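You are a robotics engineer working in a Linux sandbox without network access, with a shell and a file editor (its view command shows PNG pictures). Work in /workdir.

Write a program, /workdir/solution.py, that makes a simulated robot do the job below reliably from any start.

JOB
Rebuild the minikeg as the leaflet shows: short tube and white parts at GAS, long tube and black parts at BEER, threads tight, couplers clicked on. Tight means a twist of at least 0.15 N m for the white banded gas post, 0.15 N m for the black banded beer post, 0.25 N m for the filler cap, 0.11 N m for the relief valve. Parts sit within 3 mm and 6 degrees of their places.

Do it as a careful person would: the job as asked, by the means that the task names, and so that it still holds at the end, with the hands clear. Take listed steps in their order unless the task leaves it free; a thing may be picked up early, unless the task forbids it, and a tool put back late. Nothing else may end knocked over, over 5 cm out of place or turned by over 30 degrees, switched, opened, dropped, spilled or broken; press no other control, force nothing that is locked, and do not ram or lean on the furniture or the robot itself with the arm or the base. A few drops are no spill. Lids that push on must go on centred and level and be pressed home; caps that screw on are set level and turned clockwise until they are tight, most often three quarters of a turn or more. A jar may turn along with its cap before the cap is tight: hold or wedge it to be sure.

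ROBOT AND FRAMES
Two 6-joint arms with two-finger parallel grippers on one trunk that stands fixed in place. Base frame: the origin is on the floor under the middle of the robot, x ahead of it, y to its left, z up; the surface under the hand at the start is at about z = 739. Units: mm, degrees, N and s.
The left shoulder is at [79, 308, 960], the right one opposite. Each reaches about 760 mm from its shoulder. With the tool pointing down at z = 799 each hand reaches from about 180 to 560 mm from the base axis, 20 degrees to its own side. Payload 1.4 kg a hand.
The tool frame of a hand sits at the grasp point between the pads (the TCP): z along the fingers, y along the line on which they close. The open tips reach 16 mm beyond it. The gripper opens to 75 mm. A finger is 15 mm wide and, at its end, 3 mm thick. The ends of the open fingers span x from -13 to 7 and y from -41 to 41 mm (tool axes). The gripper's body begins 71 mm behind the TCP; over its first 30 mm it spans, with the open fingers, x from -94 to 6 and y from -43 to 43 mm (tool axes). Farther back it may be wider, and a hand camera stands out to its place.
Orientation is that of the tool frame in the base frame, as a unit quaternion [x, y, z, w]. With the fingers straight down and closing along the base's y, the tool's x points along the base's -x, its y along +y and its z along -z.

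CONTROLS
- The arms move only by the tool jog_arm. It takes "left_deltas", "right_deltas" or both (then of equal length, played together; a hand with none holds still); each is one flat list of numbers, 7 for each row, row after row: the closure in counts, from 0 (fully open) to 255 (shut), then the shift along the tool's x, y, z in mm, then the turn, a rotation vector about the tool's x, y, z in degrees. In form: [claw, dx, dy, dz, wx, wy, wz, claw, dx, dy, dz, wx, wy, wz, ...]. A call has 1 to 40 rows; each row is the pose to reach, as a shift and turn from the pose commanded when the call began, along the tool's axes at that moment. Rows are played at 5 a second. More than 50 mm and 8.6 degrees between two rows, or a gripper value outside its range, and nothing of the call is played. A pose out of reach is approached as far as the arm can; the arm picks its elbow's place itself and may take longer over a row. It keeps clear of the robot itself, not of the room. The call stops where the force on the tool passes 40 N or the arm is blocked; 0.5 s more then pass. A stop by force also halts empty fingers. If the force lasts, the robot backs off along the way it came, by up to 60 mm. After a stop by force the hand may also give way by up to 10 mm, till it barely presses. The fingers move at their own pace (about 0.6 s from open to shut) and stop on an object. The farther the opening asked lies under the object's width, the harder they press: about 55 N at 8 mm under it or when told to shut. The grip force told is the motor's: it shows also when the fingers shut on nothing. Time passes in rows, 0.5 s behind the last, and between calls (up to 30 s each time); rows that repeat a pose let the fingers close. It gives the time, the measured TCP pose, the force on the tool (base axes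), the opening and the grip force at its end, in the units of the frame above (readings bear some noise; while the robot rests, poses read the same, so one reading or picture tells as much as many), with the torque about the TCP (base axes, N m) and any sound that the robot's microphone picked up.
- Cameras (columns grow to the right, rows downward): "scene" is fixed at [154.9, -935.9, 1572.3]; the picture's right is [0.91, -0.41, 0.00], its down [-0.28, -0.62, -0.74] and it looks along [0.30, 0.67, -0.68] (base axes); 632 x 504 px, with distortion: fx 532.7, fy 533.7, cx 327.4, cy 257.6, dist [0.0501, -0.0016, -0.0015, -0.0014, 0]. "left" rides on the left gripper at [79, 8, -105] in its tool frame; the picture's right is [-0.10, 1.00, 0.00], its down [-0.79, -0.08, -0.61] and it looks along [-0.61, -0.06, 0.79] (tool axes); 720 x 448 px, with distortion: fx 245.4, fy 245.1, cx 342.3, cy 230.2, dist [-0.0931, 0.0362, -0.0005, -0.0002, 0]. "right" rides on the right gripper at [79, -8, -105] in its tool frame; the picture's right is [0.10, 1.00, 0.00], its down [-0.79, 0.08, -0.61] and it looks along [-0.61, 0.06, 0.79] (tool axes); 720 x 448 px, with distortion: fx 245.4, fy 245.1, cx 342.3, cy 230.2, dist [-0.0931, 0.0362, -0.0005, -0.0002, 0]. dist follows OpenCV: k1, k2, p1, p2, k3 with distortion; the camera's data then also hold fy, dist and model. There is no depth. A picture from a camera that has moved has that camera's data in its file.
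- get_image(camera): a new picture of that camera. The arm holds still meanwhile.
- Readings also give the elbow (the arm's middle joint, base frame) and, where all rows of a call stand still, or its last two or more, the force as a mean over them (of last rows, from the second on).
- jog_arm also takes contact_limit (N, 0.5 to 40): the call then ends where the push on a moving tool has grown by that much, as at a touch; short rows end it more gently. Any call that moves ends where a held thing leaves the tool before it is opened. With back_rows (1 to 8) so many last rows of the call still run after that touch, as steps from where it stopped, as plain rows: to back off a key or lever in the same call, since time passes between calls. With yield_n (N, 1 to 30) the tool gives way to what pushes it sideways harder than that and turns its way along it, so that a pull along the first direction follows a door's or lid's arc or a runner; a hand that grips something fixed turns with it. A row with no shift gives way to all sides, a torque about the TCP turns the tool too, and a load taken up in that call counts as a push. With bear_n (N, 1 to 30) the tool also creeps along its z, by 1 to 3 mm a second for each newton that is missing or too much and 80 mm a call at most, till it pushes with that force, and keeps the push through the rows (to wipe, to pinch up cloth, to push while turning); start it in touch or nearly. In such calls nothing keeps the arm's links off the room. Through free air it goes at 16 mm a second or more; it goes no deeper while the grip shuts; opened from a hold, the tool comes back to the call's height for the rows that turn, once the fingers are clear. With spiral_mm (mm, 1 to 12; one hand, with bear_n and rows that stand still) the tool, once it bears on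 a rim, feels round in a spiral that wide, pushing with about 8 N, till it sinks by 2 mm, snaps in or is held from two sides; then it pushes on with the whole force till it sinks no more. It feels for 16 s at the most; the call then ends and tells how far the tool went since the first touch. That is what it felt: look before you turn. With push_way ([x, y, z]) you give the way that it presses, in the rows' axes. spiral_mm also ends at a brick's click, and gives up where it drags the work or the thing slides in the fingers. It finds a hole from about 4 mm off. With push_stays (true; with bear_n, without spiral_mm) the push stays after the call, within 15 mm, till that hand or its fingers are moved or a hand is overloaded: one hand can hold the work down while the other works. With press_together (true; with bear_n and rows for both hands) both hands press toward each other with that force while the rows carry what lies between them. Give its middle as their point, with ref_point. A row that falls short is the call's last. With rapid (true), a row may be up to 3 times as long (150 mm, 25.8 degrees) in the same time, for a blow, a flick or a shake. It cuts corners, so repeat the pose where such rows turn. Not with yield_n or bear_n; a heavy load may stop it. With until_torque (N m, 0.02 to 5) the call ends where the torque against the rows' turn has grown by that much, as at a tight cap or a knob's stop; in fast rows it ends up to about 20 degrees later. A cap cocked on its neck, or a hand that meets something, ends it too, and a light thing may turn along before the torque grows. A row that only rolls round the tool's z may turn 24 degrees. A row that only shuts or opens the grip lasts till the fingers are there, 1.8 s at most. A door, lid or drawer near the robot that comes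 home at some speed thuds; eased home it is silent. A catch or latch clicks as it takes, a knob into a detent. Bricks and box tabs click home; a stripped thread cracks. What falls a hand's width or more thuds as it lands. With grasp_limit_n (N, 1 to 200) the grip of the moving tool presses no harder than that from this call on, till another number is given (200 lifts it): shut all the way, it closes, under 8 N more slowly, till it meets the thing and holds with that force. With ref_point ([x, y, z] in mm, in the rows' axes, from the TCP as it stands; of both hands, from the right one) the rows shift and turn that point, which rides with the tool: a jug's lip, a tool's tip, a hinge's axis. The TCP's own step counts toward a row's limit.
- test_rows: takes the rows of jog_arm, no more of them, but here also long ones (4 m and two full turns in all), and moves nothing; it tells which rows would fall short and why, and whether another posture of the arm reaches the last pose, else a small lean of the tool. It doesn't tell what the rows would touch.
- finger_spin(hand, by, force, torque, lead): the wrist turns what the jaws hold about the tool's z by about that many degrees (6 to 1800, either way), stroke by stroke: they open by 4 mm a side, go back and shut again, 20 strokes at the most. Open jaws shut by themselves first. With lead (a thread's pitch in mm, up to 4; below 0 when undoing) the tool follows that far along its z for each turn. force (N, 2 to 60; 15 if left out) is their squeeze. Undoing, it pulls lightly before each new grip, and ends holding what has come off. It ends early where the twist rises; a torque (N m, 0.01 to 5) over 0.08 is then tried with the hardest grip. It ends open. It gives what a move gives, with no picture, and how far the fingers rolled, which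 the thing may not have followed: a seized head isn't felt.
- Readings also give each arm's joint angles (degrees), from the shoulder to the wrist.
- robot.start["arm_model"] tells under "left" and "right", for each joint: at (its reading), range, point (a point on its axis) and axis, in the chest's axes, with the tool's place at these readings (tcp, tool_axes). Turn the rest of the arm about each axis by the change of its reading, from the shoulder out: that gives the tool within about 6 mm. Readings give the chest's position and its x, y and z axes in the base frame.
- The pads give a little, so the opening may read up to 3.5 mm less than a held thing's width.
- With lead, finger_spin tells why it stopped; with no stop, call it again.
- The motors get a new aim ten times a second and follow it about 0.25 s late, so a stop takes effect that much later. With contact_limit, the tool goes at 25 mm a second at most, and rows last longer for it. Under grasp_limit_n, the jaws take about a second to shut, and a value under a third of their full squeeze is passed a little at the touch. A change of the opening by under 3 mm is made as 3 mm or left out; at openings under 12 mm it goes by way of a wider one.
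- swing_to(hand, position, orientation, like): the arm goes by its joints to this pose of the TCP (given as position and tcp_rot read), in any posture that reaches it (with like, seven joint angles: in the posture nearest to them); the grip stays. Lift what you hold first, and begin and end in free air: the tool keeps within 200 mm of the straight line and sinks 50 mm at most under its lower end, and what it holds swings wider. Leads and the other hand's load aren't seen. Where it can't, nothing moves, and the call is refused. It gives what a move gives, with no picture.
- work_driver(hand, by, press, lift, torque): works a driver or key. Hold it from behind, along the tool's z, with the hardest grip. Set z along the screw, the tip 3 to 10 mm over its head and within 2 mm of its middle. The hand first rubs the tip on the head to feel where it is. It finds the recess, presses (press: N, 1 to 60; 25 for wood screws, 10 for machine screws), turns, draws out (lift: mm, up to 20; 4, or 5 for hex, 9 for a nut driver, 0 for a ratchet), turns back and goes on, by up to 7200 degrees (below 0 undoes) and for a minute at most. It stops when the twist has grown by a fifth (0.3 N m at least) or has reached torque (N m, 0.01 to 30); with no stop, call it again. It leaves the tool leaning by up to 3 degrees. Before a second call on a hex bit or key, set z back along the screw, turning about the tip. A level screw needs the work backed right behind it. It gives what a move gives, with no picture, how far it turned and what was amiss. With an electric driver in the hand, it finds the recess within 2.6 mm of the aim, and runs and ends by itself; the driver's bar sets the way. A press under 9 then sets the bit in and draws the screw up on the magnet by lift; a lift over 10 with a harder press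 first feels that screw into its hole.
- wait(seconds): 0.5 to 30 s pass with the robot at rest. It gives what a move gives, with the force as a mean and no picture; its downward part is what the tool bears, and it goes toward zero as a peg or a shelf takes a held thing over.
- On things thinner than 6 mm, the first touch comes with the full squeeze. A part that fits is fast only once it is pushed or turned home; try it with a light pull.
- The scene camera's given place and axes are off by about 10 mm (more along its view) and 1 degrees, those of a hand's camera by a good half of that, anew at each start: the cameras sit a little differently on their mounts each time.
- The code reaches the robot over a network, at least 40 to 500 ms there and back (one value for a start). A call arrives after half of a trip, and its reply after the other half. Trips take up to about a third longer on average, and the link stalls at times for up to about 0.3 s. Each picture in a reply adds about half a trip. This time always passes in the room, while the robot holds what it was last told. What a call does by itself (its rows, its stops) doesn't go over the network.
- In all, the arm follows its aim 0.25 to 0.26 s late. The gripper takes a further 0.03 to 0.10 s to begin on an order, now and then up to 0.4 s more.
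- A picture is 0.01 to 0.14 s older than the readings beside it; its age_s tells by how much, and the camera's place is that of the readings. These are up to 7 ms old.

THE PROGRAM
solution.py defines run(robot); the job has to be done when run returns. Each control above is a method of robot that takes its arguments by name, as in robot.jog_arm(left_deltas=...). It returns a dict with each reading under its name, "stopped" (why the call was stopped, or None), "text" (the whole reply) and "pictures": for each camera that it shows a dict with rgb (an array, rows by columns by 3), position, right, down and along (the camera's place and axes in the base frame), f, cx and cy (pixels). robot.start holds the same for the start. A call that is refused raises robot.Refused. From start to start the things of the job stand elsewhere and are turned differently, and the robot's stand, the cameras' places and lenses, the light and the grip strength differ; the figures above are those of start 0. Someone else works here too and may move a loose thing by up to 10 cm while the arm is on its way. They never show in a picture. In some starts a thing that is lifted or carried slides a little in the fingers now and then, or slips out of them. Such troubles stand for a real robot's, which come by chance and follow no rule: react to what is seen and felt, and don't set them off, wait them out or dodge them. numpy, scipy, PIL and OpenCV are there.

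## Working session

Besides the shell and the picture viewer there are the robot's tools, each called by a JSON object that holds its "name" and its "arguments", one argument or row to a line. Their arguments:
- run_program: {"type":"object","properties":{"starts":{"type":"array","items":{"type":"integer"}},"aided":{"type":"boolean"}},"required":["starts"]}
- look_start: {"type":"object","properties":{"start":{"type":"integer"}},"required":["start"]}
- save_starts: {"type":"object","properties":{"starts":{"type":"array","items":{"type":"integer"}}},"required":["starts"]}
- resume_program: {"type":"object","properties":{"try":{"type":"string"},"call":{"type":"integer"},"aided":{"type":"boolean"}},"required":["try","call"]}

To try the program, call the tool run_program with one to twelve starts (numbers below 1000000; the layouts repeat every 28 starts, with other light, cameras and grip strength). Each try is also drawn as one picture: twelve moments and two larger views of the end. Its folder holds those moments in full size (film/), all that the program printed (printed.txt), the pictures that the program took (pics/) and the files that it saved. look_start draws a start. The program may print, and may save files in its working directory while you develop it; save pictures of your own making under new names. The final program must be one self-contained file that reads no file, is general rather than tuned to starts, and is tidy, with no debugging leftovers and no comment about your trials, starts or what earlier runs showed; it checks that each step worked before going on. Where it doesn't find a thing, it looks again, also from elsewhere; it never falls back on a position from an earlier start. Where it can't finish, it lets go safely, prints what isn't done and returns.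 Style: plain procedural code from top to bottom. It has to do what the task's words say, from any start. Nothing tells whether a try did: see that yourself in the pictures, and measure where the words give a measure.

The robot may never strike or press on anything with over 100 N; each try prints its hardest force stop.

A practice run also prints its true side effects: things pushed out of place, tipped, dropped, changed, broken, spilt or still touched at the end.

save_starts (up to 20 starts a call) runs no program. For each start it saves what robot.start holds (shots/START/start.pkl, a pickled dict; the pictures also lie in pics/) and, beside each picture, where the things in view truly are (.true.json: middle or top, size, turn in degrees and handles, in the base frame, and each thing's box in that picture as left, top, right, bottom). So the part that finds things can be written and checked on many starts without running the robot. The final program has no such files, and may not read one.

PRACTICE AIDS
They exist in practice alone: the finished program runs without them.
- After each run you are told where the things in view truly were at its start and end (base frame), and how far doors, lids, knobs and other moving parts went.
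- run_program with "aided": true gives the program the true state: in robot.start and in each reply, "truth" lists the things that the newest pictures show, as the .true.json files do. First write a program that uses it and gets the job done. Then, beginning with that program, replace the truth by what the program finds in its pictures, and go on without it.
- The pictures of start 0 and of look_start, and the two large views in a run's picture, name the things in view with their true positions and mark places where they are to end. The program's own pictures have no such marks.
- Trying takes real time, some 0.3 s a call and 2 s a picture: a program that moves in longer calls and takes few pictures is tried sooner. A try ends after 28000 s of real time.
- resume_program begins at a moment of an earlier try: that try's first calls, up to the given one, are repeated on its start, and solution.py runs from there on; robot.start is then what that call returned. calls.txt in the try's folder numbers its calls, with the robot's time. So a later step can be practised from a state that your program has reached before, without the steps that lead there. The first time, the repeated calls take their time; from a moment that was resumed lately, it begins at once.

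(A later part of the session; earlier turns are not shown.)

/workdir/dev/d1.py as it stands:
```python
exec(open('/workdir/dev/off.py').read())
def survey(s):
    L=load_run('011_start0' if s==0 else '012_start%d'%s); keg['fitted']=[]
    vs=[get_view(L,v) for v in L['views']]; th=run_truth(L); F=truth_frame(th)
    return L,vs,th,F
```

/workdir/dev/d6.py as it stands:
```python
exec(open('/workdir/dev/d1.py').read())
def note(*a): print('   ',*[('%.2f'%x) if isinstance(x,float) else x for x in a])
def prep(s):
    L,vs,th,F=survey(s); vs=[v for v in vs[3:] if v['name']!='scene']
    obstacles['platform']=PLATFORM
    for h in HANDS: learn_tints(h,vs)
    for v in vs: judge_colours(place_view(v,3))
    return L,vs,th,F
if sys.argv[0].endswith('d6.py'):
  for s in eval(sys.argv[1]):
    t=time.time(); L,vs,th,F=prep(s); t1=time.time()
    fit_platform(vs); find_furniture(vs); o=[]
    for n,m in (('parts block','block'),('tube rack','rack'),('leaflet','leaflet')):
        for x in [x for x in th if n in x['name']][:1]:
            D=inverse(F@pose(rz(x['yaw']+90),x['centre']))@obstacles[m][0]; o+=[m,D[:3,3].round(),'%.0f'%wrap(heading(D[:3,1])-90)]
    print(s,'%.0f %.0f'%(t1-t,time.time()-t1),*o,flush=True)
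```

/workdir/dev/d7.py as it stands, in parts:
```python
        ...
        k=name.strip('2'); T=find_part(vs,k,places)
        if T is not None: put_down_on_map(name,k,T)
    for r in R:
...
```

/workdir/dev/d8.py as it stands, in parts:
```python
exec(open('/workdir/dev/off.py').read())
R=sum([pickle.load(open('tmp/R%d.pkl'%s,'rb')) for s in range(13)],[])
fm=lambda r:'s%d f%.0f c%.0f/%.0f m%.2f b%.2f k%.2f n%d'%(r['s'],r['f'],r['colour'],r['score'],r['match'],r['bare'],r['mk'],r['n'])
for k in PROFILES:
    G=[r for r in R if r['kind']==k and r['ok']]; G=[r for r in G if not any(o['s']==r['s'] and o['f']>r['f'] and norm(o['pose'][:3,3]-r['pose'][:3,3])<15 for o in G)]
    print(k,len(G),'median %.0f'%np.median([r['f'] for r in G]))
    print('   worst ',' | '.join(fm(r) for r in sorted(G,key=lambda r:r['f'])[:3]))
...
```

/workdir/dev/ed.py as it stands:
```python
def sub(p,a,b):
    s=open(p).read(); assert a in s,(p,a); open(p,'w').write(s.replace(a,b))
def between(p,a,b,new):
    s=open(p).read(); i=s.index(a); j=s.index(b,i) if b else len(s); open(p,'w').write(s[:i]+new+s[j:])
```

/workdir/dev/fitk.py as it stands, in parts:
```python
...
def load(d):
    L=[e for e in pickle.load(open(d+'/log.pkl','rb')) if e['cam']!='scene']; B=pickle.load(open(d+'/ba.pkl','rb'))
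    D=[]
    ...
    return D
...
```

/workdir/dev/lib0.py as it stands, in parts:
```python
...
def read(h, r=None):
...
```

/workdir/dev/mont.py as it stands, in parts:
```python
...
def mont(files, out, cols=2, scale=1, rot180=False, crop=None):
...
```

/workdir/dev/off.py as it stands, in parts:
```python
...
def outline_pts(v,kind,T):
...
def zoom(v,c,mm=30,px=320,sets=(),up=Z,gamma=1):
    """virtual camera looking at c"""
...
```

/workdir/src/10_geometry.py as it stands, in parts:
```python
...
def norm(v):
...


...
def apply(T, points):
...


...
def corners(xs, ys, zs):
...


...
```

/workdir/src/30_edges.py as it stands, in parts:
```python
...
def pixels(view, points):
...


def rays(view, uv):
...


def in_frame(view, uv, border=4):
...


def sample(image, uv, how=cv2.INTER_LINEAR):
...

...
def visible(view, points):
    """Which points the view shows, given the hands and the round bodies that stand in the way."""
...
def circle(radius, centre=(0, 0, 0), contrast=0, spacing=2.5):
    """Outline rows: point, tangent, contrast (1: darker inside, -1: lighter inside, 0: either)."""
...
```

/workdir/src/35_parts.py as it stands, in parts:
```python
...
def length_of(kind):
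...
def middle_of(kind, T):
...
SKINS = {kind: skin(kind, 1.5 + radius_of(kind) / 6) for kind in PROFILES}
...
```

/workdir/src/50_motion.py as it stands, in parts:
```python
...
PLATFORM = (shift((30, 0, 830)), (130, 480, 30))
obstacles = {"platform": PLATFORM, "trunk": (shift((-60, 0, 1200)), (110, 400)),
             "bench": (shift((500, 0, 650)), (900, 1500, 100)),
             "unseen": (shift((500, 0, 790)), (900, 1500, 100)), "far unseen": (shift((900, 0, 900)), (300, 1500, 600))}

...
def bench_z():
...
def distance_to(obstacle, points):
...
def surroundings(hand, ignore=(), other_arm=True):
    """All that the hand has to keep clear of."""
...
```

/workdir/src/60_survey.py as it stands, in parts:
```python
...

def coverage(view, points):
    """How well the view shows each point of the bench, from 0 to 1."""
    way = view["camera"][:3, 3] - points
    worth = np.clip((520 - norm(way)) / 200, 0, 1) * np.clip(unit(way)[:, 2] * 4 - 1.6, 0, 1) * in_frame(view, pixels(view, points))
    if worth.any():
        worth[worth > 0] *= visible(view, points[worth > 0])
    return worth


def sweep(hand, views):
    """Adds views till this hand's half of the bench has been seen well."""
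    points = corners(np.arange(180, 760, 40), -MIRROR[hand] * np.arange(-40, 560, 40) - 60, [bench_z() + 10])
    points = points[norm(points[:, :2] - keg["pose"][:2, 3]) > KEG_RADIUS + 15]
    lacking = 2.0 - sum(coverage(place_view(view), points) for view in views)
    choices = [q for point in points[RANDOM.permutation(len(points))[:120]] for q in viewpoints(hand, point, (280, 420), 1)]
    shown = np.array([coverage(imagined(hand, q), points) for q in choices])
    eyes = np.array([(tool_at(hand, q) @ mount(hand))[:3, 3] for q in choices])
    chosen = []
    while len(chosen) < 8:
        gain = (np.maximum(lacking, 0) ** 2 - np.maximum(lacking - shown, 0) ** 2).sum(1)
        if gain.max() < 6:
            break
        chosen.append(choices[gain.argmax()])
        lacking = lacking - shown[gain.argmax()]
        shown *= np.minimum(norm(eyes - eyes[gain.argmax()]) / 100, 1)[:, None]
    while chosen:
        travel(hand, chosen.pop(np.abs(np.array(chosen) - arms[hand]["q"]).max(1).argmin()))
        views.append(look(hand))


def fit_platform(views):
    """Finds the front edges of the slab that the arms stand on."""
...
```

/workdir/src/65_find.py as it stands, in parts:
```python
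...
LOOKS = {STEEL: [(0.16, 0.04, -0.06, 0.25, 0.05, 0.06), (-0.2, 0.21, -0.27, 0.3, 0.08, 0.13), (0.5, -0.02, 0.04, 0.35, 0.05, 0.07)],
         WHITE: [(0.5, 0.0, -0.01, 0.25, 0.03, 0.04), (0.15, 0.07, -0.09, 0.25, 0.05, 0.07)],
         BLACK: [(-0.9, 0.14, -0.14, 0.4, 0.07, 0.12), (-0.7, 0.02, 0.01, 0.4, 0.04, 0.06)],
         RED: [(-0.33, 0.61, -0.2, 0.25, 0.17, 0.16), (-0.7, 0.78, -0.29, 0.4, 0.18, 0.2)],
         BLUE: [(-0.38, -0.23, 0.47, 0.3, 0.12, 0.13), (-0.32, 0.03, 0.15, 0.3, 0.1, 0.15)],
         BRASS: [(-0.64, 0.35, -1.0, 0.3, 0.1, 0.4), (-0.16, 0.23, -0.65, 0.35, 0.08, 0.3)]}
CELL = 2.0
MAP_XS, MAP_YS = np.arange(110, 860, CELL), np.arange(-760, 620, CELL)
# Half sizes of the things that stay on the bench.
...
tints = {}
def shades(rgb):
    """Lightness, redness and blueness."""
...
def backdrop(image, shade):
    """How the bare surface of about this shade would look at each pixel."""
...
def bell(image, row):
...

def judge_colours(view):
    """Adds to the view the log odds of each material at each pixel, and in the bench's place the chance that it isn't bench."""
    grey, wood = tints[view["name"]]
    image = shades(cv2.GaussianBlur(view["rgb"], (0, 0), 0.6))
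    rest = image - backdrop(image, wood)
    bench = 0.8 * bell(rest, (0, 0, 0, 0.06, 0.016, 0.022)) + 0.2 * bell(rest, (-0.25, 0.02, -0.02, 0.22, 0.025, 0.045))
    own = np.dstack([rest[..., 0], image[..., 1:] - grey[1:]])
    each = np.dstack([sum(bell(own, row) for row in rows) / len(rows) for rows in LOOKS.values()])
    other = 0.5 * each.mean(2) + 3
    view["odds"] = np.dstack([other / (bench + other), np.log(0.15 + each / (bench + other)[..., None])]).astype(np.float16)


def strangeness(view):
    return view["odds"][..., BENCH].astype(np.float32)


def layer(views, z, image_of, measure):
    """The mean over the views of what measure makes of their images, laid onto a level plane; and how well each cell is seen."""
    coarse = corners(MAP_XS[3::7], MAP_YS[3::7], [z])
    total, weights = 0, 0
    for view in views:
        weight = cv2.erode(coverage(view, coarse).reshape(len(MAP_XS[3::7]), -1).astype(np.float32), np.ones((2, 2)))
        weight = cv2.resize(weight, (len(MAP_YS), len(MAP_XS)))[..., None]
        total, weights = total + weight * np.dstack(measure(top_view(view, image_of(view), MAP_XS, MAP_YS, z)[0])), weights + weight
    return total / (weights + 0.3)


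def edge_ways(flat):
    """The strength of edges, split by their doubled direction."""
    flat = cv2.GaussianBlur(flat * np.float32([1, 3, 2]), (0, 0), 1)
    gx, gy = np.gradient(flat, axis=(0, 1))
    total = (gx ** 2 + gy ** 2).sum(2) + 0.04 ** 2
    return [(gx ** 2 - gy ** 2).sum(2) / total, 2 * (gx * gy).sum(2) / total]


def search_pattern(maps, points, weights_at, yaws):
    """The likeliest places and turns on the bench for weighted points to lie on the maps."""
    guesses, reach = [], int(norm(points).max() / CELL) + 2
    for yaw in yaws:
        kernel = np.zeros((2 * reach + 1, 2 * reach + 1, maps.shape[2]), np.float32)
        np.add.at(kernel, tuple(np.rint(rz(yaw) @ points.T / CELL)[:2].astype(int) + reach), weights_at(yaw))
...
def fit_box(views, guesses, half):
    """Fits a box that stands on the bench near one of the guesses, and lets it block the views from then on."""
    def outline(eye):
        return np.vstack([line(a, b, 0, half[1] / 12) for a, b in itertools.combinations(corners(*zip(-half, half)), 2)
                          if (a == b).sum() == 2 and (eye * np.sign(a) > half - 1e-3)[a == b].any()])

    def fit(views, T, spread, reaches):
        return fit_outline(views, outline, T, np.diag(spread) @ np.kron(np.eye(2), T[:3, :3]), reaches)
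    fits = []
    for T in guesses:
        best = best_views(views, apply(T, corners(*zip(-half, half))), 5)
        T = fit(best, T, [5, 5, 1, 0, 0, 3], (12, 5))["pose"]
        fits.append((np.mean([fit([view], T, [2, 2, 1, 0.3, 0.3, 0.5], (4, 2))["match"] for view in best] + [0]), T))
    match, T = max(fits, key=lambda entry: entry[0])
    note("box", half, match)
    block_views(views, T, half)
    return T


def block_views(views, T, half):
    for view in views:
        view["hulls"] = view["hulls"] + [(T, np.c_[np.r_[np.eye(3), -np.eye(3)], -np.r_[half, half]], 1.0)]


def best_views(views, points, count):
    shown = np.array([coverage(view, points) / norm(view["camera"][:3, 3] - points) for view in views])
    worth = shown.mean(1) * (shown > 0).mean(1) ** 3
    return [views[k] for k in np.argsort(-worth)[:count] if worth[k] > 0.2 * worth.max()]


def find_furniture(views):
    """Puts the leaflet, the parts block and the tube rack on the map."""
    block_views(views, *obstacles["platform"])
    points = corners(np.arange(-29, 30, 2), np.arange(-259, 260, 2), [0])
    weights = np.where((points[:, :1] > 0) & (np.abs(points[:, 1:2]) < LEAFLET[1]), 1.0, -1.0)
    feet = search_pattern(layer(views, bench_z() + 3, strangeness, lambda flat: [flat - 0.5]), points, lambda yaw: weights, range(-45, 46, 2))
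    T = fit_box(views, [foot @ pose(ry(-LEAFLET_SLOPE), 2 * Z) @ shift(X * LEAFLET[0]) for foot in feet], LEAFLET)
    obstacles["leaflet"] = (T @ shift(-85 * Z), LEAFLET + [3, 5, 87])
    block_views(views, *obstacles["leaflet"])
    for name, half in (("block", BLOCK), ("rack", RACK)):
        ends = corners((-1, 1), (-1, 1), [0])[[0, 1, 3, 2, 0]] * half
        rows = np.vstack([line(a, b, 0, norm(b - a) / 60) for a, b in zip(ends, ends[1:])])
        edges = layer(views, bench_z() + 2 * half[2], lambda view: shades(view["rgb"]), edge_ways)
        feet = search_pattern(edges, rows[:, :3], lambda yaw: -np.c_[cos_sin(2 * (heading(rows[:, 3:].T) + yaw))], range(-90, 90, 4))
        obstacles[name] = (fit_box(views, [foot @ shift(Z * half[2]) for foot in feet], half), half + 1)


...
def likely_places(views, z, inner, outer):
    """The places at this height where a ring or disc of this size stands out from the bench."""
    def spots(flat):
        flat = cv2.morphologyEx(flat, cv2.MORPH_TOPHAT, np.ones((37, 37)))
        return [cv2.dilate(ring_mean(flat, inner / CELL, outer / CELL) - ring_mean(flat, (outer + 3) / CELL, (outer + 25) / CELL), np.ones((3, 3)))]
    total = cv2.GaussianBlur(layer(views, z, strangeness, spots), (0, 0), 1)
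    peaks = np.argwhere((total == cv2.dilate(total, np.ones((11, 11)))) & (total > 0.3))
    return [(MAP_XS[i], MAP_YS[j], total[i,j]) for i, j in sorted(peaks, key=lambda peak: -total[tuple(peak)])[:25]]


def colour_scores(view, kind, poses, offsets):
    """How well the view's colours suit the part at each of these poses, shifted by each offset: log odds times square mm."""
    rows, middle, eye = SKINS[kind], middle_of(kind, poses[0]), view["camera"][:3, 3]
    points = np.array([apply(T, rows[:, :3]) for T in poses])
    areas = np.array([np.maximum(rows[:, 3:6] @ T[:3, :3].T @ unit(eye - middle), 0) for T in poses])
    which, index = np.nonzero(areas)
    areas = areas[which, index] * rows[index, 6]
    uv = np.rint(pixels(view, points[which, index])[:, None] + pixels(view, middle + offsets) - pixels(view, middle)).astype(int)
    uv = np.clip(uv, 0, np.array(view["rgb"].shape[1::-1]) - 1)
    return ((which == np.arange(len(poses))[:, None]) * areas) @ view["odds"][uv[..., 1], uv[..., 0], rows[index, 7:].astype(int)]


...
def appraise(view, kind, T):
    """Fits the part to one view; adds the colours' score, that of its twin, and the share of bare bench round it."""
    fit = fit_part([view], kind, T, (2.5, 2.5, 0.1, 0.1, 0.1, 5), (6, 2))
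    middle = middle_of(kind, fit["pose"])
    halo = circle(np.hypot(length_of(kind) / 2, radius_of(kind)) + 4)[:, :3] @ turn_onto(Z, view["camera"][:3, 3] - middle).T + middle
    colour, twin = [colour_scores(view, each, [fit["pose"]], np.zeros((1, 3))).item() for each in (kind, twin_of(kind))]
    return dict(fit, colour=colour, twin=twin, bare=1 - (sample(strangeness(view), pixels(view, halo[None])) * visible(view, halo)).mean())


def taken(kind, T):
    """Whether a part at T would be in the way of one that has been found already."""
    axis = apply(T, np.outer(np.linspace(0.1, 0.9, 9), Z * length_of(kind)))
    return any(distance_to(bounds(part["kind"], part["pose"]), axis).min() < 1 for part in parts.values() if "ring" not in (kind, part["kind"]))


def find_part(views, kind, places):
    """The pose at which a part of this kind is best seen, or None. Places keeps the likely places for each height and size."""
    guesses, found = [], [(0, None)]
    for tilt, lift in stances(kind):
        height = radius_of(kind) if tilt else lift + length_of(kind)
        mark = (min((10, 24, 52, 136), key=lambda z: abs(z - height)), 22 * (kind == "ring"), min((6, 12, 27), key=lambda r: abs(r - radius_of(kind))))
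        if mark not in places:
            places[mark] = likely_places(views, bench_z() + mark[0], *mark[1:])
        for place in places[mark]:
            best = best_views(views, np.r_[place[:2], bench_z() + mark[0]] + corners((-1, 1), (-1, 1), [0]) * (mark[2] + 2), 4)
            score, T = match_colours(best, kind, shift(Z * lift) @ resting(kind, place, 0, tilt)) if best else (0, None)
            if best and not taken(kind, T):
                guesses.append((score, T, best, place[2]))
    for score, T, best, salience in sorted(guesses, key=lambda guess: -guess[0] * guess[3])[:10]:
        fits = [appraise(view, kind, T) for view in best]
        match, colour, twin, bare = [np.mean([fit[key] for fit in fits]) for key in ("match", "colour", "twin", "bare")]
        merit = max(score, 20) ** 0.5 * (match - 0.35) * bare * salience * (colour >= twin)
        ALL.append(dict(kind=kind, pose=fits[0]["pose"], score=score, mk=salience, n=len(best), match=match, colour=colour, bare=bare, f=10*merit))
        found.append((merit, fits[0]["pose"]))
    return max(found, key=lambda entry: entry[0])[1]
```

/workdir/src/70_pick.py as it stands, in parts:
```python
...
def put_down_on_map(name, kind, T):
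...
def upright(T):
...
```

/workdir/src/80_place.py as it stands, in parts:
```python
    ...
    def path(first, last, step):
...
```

```bash
cd /workdir && cat > dev/d9.py <<'E'
exec(open('/workdir/dev/d6.py').read())
def note(*a): pass
ims=[]
for s,k,p in eval(sys.argv[1]):
    L,vs,th,F=prep(s); R=pickle.load(open('tmp/R%d.pkl'%s,'rb'))
    c=[r for r in R if r['kind']==k and min(norm(r['pose'][:2,3]-p[:2]),norm(middle_of(k,r['pose'])[:2]-p[:2]))<12]; r=max(c,key=lambda r:r['f'],default=None)
    P=middle_of(k,r['pose']) if r else np.r_[p[:2],bench_z()+(p[2] if len(p)>2 else 10)]
    print(s,k,r and {a:round(float(b),2) for a,b in r.items() if a in('f','score','colour','match','bare','mk')})
    bv=best_views(vs,P[None],3)
    ims+=[zoom(v,P,60,260,[outline_pts(v,k,r['pose'])] if r else [],gamma=.8) for v in bv]+[np.zeros((260,260,3),np.uint8)]*(3-len(bv))
mont(ims,'tmp/a.png',6)
E
OMP_NUM_THREADS=1 python3 dev/d9.py "[(0,'short tube',(614,172)),(1,'poppet',(244,36)),(4,'poppet',(542,65)),(4,'poppet',(233,72)),(7,'short tube',(572,121)),(7,'short tube',(346,-198)),(10,'beer post',(153,-110)),(11,'long tube',(712,87,90)),(11,'valve',(551,134)),(4,'long tube',(646,-240))]"
```

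```text
0 short tube {'score': 356.6, 'mk': 0.77, 'match': 0.56, 'colour': 413.73, 'bare': 0.91, 'f': 28.31}
1 poppet {'score': 82.1, 'mk': 0.51, 'match': 0.44, 'colour': 84.43, 'bare': 0.6, 'f': 2.53}
4 poppet {'score': 118.62, 'mk': 0.63, 'match': 0.55, 'colour': 135.36, 'bare': 0.98, 'f': 13.27}
4 poppet {'score': 262.19, 'mk': 0.44, 'match': 0.58, 'colour': 133.4, 'bare': 0.94, 'f': 15.35}
7 short tube None
7 short tube {'score': 566.14, 'mk': 0.45, 'match': 0.61, 'colour': 707.15, 'bare': 0.94, 'f': 26.64}
10 beer post None
11 long tube None
11 valve {'score': 509.36, 'mk': 0.48, 'match': 0.57, 'colour': 665.02, 'bare': 0.99, 'f': 23.72}
4 long tube {'score': 482.9, 'mk': 0.43, 'match': 0.47, 'colour': 579.2, 'bare': 0.89, 'f': 10.0}
```

View /workdir/tmp/a.png

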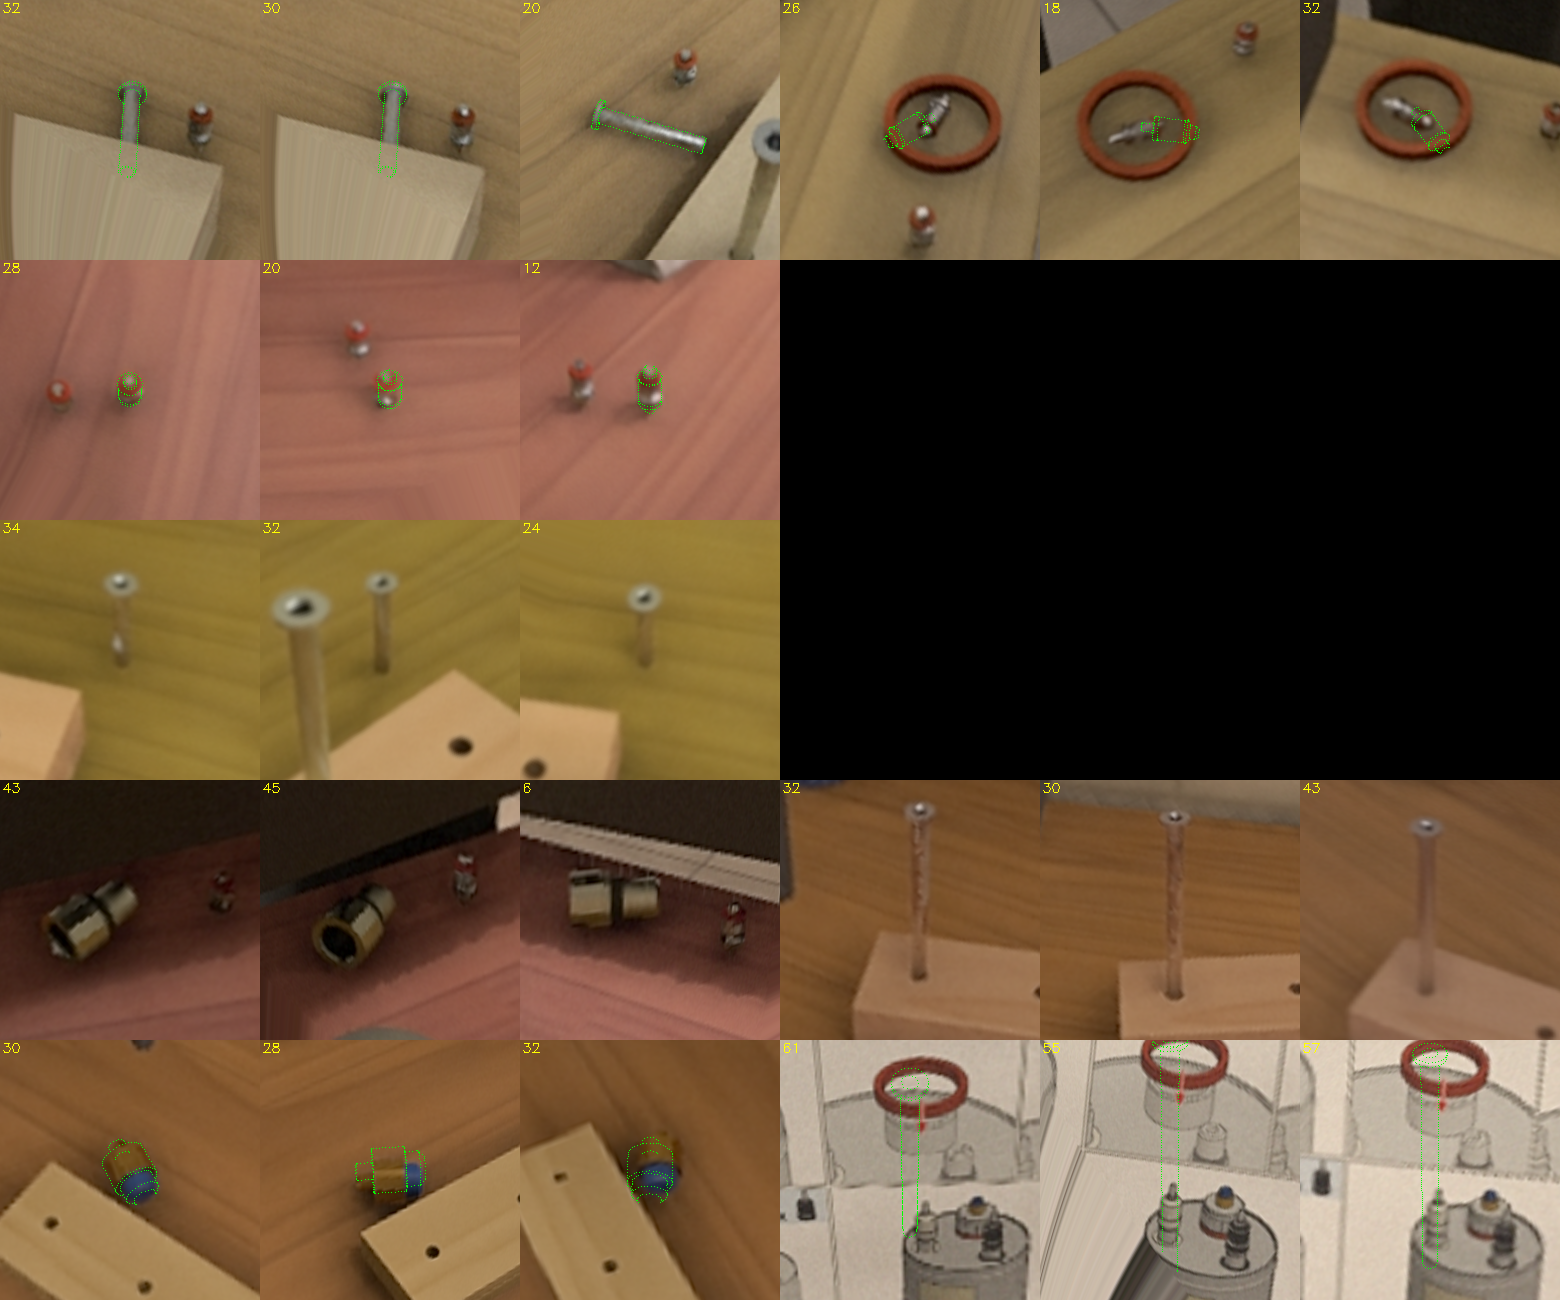

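```bash
cd /workdir && python3 - <<'E'
import sys; sys.path.insert(0,'/workdir/dev')
from ed import *
p='/workdir/src/65_find.py'
between(p,'def judge_colours(','def edge_ways','''def judge_colours(view):
    """Adds to the view, for each pixel, the chance that it isn't bench, the log odds of each material, and whether bench could show there."""
    grey, wood = tints[view["name"]]
    image = shades(cv2.GaussianBlur(view["rgb"], (0, 0), 0.6))
    rest = image - backdrop(image, wood)
    bench = sum(share * bell(rest, row) for share, row in BENCH_LOOKS)
    own = np.dstack([rest[..., 0], image[..., 1:] - grey[1:]])
    each = np.dstack([bench] + [sum(bell(own, row) for row in rows) / len(rows) for rows in LOOKS.values()])
    other = 0.5 * each[..., 1:].mean(2) + 3
    eye, ways = view["camera"][:3, 3], rays(view, np.mgrid[1.5:image.shape[1]:4, 1.5:image.shape[0]:4].T)
    view.update(strange=other / (bench + other), odds=np.log(0.15 + each / (bench + other)[..., None]).astype(np.float16),
                ground=eye + ways * (bench_z() - eye[2]) / np.minimum(ways[:, 2:], -0.01), open=np.ones(bench.shape, np.uint8))
    screen_off(view, view["hulls"], [(T, radius + 5, low, high + 5) for T, radius, low, high in view["cylinders"]])
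    return view


def screen_off(view, hulls, cylinders=()):
    """Marks the pixels at which these bodies hide the bench."""
    free = visible(dict(view, hulls=hulls, cylinders=cylinders), view["ground"]).reshape(view["open"][2::4, 2::4].shape)
    view["open"] &= cv2.resize(free.astype(np.uint8), view["open"].shape[::-1])


def screen_off_box(views, T, half):
    planes = np.c_[np.r_[np.eye(3), -np.eye(3)], -np.r_[half, half]]
    for view in views:
        view["hulls"] = view["hulls"] + [(T, planes, 0.0)]
        screen_off(view, [(T, planes, 3.0)])


def screen_off_part(views, kind, T):
    for view in views:
        uv = pixels(view, apply(T, SKINS[kind][:, :3]))
        for u, v in uv[in_frame(view, uv)]:
            cv2.circle(view["open"], (round(u), round(v)), round(1000 / norm(view["camera"][:3, 3] - T[:3, 3])), 0, -1)


def layer(views, z, image_of, measure):
    """The mean over the views of what measure makes of their images when they are laid onto a level plane."""
    grid = corners(MAP_XS, MAP_YS, [z]).reshape(len(MAP_XS), -1, 3)
    total, weights = 0, 0.3
    for view in views:
        uv = pixels(view, grid)
        shown = sample(view["open"], uv) * in_frame(view, uv)
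        weight = (shown * sight_worth(view, grid))[..., None]
        total, weights = total + weight * np.dstack(measure(sample(image_of(view), uv), shown)), weights + weight
    return total / weights


''')
sub(p,'def edge_ways(flat):','def edge_ways(flat, shown):')
sub(p,'CELL = 2.0\n','''# How the bench differs from its smoothed self in the light, in shade and in deep shadow, each with its share.
BENCH_LOOKS = [(0.7, (0, 0, 0, 0.06, 0.016, 0.022)), (0.2, (-0.25, 0.02, -0.02, 0.22, 0.025, 0.045)), (0.1, (-0.7, 0.03, 0, 0.3, 0.04, 0.06))]
CELL = 2.0
''')
between(p,'def block_views(','def best_views','')
sub(p,'''    block_views(views, T, half)
    return T''','''    return T''')
sub(p,', and lets it block the views from then on','')
sub(p,'block_views(views, *','screen_off_box(views, *')
sub(p,'strangeness, lambda flat: [flat - 0.5]','lambda view: view["strange"], lambda flat, shown: [flat - 0.5]')
sub(p,'''half), half + 1)
''','''half), half)
        screen_off_box(views, *obstacles[name])
''')
sub(p,'''    def spots(flat):
        flat = cv2.morphologyEx(flat, cv2''','''    def spots(flat, shown):
        flat = cv2.morphologyEx(flat * shown, cv2''')
sub(p,'layer(views, z, strangeness, spots)','layer(views, z, lambda view: view["strange"], spots)')
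sub(p,'''    return ((which == np.arange(len(poses))[:, None]) * areas) @ view["odds"][uv[..., 1], uv[..., 0], rows[index, 7:].astype(int)]''','''    odds = view["odds"][uv[..., 1], uv[..., 0], rows[index, 7:].astype(int)] * view["open"][uv[..., 1], uv[..., 0]]
    return ((which == np.arange(len(poses))[:, None]) * areas) @ odds''')
sub(p,'(sample(strangeness(view), pixels(view, halo[None])) * visible(view, halo)).mean()','sample(view["strange"] * view["open"], pixels(view, halo[None])).mean()')
sub(p,'key=lambda guess: -guess[0] * guess[3])[:10]','key=lambda guess: -max(guess[0], 50) * guess[3] ** 3)[:10]')
between('/workdir/src/60_survey.py','def coverage(','def sweep','''def sight_worth(view, points):
    """How near and from how high up the view's camera looks at each point, from 0 to 1."""
    way = view["camera"][:3, 3] - points
    distance = norm(way)
    return np.clip((520 - distance) / 200, 0, 1) * np.clip(way[..., 2] / distance * 4 - 1.6, 0, 1)


def coverage(view, points):
    return sight_worth(view, points) * visible(view, points)


''')
E
export OMP_NUM_THREADS=1; python3 dev/d7.py "range(0,7)" > tmp/o1 2>&1 & python3 dev/d7.py "range(7,13)" > tmp/o2 2>&1; wait; cat tmp/o1 tmp/o2; python3 dev/d8.py | awk '!/false/{n=0} /false/{n++} n<3'
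```

```text
0 110 27s missed [('short tube', array([614., 172., 747.]), 7, np.float64(0.500068583426019)), ('long tube', array([539., 200., 814.]), 6, np.float64(0.7835780766734006))]
1 110 28s missed [('poppet', array([244.,  36., 745.]), 7, np.float64(0.7539271843462998))]
2 110 28s missed [('long tube', array([687., 137., 814.]), 3, np.float64(0.8257562685437333))]
3 107 28s missed []
4 108 29s missed []
5 110 31s missed [('long tube', array([477., 333., 820.]), 5, np.float64(0.7127742266105997))]
6 108 32s missed []
7 110 30s missed [('long tube', array([495., 216., 809.]), 4, np.float64(0.8584096414814592))]
8 103 27s missed []
9 110 28s missed []
10 110 27s missed [('poppet', array([159., -69., 757.]), 4, np.float64(0.4229078074966921)), ('beer post', array([ 153., -128.,  755.]), 3, np.float64(0.30931885694679956))]
11 109 29s missed [('long tube', array([712.,  87., 820.]), 4, np.float64(0.6315673346094149)), ('valve', array([551., 134., 758.]), 5, np.float64(0.7997434168774733))]
12 109 29s missed []
short tube 12 median 32
   worst  s7 f7 c-102/-71 m0.55 b0.95 k0.84 n4 | s11 f17 c153/196 m0.53 b0.87 k0.79 n4 | s2 f25 c89/94 m0.64 b1.00 k0.88 n4
   false  s10 f9 c621/495 m0.55 b0.44 k0.45 n2 [779. 352.] False
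   false  s10 f7 c595/459 m0.51 b0.45 k0.47 n2 [772. 358.] False
long tube 9 median 22
   worst  s7 f12 c48/58 m0.53 b1.00 k0.86 n4 | s4 f19 c97/92 m0.64 b1.00 k0.68 n2 | s10 f20 c113/171 m0.54 b1.00 k0.81 n4
   false  s0 f36 c342/307 m0.65 b1.00 k0.69 n3 [517. 134.] False
   false  s5 f24 c1298/855 m0.50 b0.96 k0.57 n1 [156. 351.] False
poppet 32 median 15
   worst  s7 f7 c139/114 m0.53 b0.65 k0.58 n4 | s7 f7 c139/114 m0.53 b0.65 k0.58 n4 | s10 f11 c51/34 m0.61 b1.00 k0.69 n4
   false  s1 f4 c136/112 m0.41 b1.00 k0.63 n1 [633. 193.] False
   false  s10 f4 c258/216 m0.48 b0.41 k0.45 n2 [752. 387.] False
gas post 13 median 38
   worst  s7 f25 c1185/1049 m0.51 b0.79 k0.64 n4 | s3 f31 c784/582 m0.53 b0.96 k0.72 n2 | s12 f33 c1006/836 m0.49 b1.00 k0.80 n4
   false  s7 f16 c573/695 m0.44 b0.99 k0.70 n4 beer post False
   false  s3 f6 c600/471 m0.43 b0.88 k0.44 n2 [134. 310.] False
beer post 12 median 38
   worst  s5 f25 c700/648 m0.48 b0.99 k0.74 n4 | s3 f32 c762/563 m0.53 b0.99 k0.76 n4 | s11 f33 c1115/994 m0.49 b0.97 k0.77 n4
   false  s4 f1 c1120/717 m0.36 b0.71 k0.48 n1 [ 146. -360.] False
   false  s0 f-0 c1106/902 m0.29 b0.77 k0.59 n2 [ 168. -128.] False
ring 13 median 123
   worst  s7 f82 c1697/985 m0.76 b0.97 k0.65 n1 | s1 f88 c906/960 m0.73 b0.99 k0.75 n4 | s9 f93 c397/697 m0.80 b0.99 k0.80 n4
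   false  s10 f1 c-1229/-986 m0.48 b0.51 k0.38 n3 [761. 281.] True
   false  s10 f1 c-1444/-1037 m0.39 b0.66 k0.79 n4 cap True
cap 13 median 102
   worst  s7 f64 c3650/3388 m0.58 b0.73 k0.66 n4 | s3 f67 c2942/2708 m0.50 b0.98 k0.87 n4 | s2 f73 c1847/1787 m0.56 b1.00 k0.81 n4
   false  s0 f4 c1395/1284 m0.38 b0.62 k0.48 n3 [819. 416.] True
   false  s12 f1 c-3538/-2879 m0.43 b0.98 k0.38 n4 ring True
valve 12 median 37
   worst  s6 f19 c536/502 m0.48 b0.92 k0.71 n4 | s7 f27 c385/374 m0.54 b1.00 k0.72 n4 | s10 f30 c465/357 m0.53 b0.99 k0.88 n4
   false  s9 f3 c-401/-259 m0.58 b0.64 k0.51 n1 [ 167. -684.] False
   false  s1 f3 c-52/-45 m0.49 b0.98 k0.49 n4 [625. 157.] False
gas coupler 13 median 58
   worst  s2 f27 c2005/1658 m0.44 b1.00 k0.72 n3 | s11 f49 c2469/2134 m0.51 b0.99 k0.66 n4 | s6 f51 c2268/1805 m0.53 b1.00 k0.67 n4
   false  s4 f3 c1265/1009 m0.37 b0.89 k0.58 n2 [ 144. -285.] False
   false  s10 f2 c2289/1697 m0.37 b0.52 k0.45 n2 [776. 351.] False
beer coupler 13 median 58
   worst  s7 f23 c1565/1356 m0.53 b0.66 k0.53 n4 | s1 f42 c2097/1857 m0.48 b1.00 k0.75 n4 | s2 f48 c1989/1565 m0.51 b0.99 k0.74 n4
   false  s4 f11 c1756/1268 m0.43 b0.79 k0.51 n1 [ 315. -622.] False
   false  s0 f10 c90/220 m0.45 b1.00 k0.73 n4 beer post True
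```

```bash
cd /workdir && cat > dev/d10.py <<'E'
exec(open('/workdir/dev/d6.py').read())
def note(*a): pass
ims=[]
for s,k,p in eval(sys.argv[1]):
    L,vs,th,F=prep(s); fit_platform(vs); find_furniture(vs); R=pickle.load(open('tmp/R%d.pkl'%s,'rb'))
    for kk in ('ring',): screen_off_part(vs,kk,max([r for r in R if r['kind']==kk],key=lambda r:r['f'])['pose'])
    c=[r for r in R if r['kind']==k and min(norm(r['pose'][:2,3]-p[:2]),norm(middle_of(k,r['pose'])[:2]-p[:2]))<12]; r=max(c,key=lambda r:r['f'],default=None)
    P=middle_of(k,r['pose']) if r else np.r_[p[:2],bench_z()+(p[2] if len(p)>2 else 10)]
    print(s,k,r and {a:round(float(b),2) for a,b in r.items() if a in('f','score','colour','match','bare','mk')})
    bv=best_views(vs,P[None],3); print([coverage(v,P[None]) for v in bv])
    for v in bv: ims+=[zoom(v,P,60,260,[outline_pts(v,k,r['pose'])] if r else [],gamma=.8),zoom(dict(v,rgb=np.dstack([v['strange'],v['strange'],1-v['open']]).astype(np.float32)*255),P,60,260)]
    ims+=[np.zeros((260,260,3),np.uint8)]*(6-2*len(bv))
mont(ims,'tmp/a.png',6)
E
OMP_NUM_THREADS=1 python3 dev/d10.py "[(1,'poppet',(244,36)),(10,'beer post',(153,-128)),(10,'poppet',(159,-69)),(7,'poppet',(185,-55))]"
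```

```text
1 poppet None
[array([0.66]), array([0.63]), array([0.58])]
10 beer post None
[array([0.52]), array([0.39]), array([0.16])]
10 poppet None
[array([0.65]), array([0.47]), array([0.26])]
7 poppet {'score': 113.89, 'mk': 0.58, 'match': 0.53, 'colour': 139.08, 'bare': 0.65, 'f': 7.29}
[array([1.]), array([0.96]), array([0.94])]
```

View /workdir/tmp/a.png

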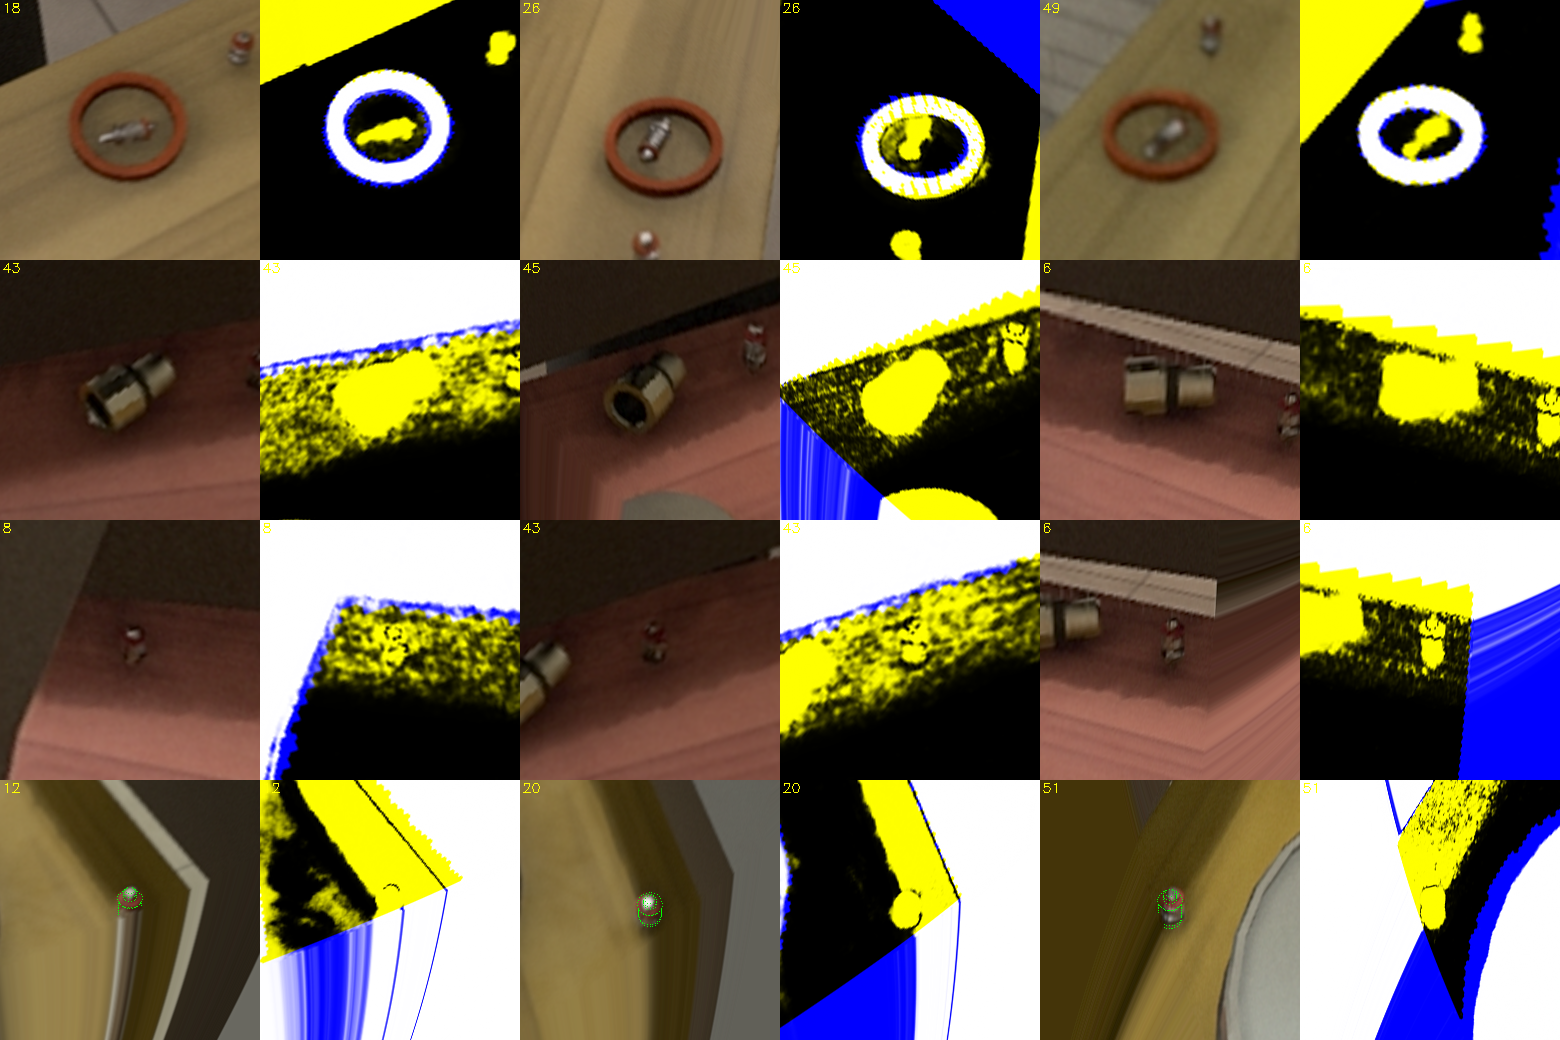

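```bash
cd /workdir && python3 - <<'E'
import sys; sys.path.insert(0,'/workdir/dev')
from ed import *
p='/workdir/src/65_find.py'
between(p,'# How the bench differs','CELL = 2.0','')
sub(p,'''    bench = sum(share * bell(rest, row) for share, row in BENCH_LOOKS)
''','''    local = shades(cv2.medianBlur(view["rgb"].astype(np.uint8), 41).astype(np.float32))
    hue = (wood - grey)[1:]
    wooden = norm(local[..., 1:] - wood[1:] - 0.25 * hue) < 0.45 * norm(hue)
    bench = 0.7 * bell(rest, LIT) + 0.3 * bell(rest, SHADED) + 0.5 * wooden * (local[..., 0] < wood[0] - 0.25) * bell(image - local, DARK)
''')
sub(p,'CELL = 2.0\n','''# The same for the bench against its own smoothed picture.
LIT, SHADED, DARK = (0, 0, 0, 0.06, 0.016, 0.022), (-0.25, 0.02, -0.02, 0.22, 0.025, 0.045), (0, 0, 0, 0.13, 0.03, 0.05)
CELL = 2.0
''')
between(p,'def taken(','def find_part','''def has_room(kind, T):
    """Whether a part at T would be clear of all that has been found."""
    axis = apply(T, np.outer(np.linspace(0.3 if upright(T) else 0.1, 0.9, 9), Z * length_of(kind)))
    things = surroundings("left", ("bench", "ring", "unseen", "beyond"), False)
    return kind == "ring" or min(distance_to(thing, axis).min() for thing in things) > 1


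''')
sub(p,'not taken(kind, T)','has_room(kind, T)')
sub(p,"* bare * salience * (colour >= twin)","* bare * salience * (colour >= twin) * len(best) / (len(best) + 1)\n        merit *= 0.3 if \"tube\" in kind and not upright(T) else 1")
sub(p,"weight = (shown * sight_worth(view, grid))[..., None]","weight = (shown * sight_worth(view, grid, uv))[..., None]")
between('/workdir/src/60_survey.py','def sight_worth(','def sweep','''def sight_worth(view, points, uv):
    """How near, from how high up and how far inside its frame the view has each point, from 0 to 1."""
    way = view["camera"][:3, 3] - points
    distance, inside = norm(way), np.minimum(uv, view["rgb"].shape[1::-1] - uv).min(-1)
    return np.clip((520 - distance) / 200, 0, 1) * np.clip(way[..., 2] / distance * 4 - 1.6, 0, 1) * np.clip(inside / 40, 0, 1)


def coverage(view, points):
    return sight_worth(view, points, pixels(view, points)) * visible(view, points)


''')
sub('/workdir/src/50_motion.py','"far unseen"','"beyond"')
sub('/workdir/dev/d7.py','put_down_on_map(name,k,T)','put_down_on_map(name,k,T); screen_off_part(vs,k,T)')
sub('/workdir/dev/d6.py',"obstacles['platform']=PLATFORM","obstacles.clear(); obstacles['platform']=PLATFORM")
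E
export OMP_NUM_THREADS=1; python3 dev/d7.py "range(0,7)" > tmp/o1 2>&1 & python3 dev/d7.py "range(7,13)" > tmp/o2 2>&1; wait; cat tmp/o1 tmp/o2; python3 dev/d8.py | awk '!/false/{n=0} /false/{n++} n<2'
```

```text
0 110 33s missed [('short tube', array([614., 172., 747.]), 7, 0), ('long tube', array([539., 200., 814.]), 6, np.float64(0.783112001991065))]
1 110 32s missed []
2 110 31s missed [('long tube', array([687., 137., 814.]), 3, np.float64(0.8254263453502967))]
3 106 33s missed []
4 108 33s missed []
5 110 33s missed [('long tube', array([477., 333., 820.]), 5, np.float64(0.719205775125093))]
6 110 31s missed []
7 108 33s missed [('short tube', array([572., 121., 764.]), 4, np.float64(0.8343031479993511)), ('long tube', array([495., 216., 809.]), 4, np.float64(0.8583665186320409))]
8 107 29s missed []
9 110 33s missed []
10 108 28s missed [('poppet', array([159., -69., 757.]), 4, np.float64(0.5597790880806719)), ('beer post', array([ 153., -128.,  755.]), 3, np.float64(0.3853723788349215))]
11 109 30s missed [('long tube', array([712.,  87., 820.]), 4, np.float64(0.6338587704635665)), ('valve', array([551., 134., 758.]), 5, np.float64(0.6290172768006341))]
12 109 28s missed []
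short tube 12 median 26
   worst  s0 f6 c339/316 m0.55 b0.92 k0.78 n4 | s11 f15 c167/207 m0.54 b0.88 k0.79 n4 | s3 f18 c212/185 m0.55 b0.94 k0.87 n4
   false  s4 f3 c448/414 m0.53 b0.81 k0.41 n3 [ 144. -116.] False
long tube 8 median 20
   worst  s4 f9 c135/105 m0.60 b1.00 k0.68 n1 | s8 f13 c66/57 m0.62 b1.00 k0.81 n4 | s10 f16 c114/171 m0.54 b1.00 k0.79 n4
   false  s4 f7 c952/843 m0.61 b0.95 k0.41 n3 [143. -88.] False
poppet 31 median 14
   worst  s10 f-2 c-310/-238 m0.26 b0.87 k0.54 n4 | s7 f8 c139/118 m0.55 b0.72 k0.64 n4 | s10 f9 c44/35 m0.61 b1.00 k0.69 n4
   false  s10 f3 c258/216 m0.50 b0.41 k0.45 n2 [752. 387.] False
gas post 13 median 29
   worst  s3 f21 c763/563 m0.53 b0.99 k0.73 n2 | s7 f22 c1191/1042 m0.52 b0.79 k0.64 n4 | s5 f27 c785/705 m0.51 b1.00 k0.78 n4
   false  s0 f13 c359/444 m0.46 b0.96 k0.73 n4 beer post True
beer post 12 median 31
   worst  s5 f21 c760/716 m0.48 b1.00 k0.74 n4 | s1 f25 c845/746 m0.50 b1.00 k0.75 n4 | s11 f25 c1107/985 m0.49 b0.96 k0.76 n4
   false  s4 f3 c-1044/-797 m0.45 b1.00 k0.86 n4 valve False
ring 13 median 110
   worst  s7 f41 c1697/991 m0.76 b0.97 k0.65 n1 | s1 f70 c912/961 m0.73 b0.99 k0.76 n4 | s9 f77 c408/717 m0.80 b0.99 k0.81 n4
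   false  s10 f1 c-1225/-980 m0.48 b0.51 k0.37 n3 [761. 281.] True
cap 13 median 79
   worst  s7 f50 c3705/3413 m0.58 b0.73 k0.65 n4 | s3 f54 c2899/2674 m0.50 b0.99 k0.88 n4 | s2 f60 c1785/1757 m0.57 b1.00 k0.83 n4
   false  s8 f1 c-3060/-2357 m0.44 b0.99 k0.36 n4 ring True
valve 12 median 30
   worst  s6 f18 c508/469 m0.49 b1.00 k0.76 n4 | s7 f22 c367/385 m0.55 b1.00 k0.72 n4 | s10 f28 c457/367 m0.56 b0.99 k0.88 n4
   false  s1 f2 c-52/-46 m0.50 b0.98 k0.49 n4 [625. 157.] False
gas coupler 13 median 45
   worst  s2 f20 c2001/1638 m0.44 b1.00 k0.70 n3 | s4 f35 c2333/1961 m0.50 b1.00 k0.64 n4 | s11 f40 c2470/2168 m0.52 b0.99 k0.66 n4
   false  s6 f3 c290/363 m0.38 b0.98 k0.75 n4 beer post False
beer coupler 13 median 48
   worst  s7 f19 c1574/1331 m0.53 b0.65 k0.55 n4 | s1 f24 c2242/1919 m0.45 b1.00 k0.73 n4 | s2 f34 c2102/1662 m0.49 b0.99 k0.74 n4
   false  s0 f10 c23/288 m0.45 b1.00 k0.73 n4 beer post True
```

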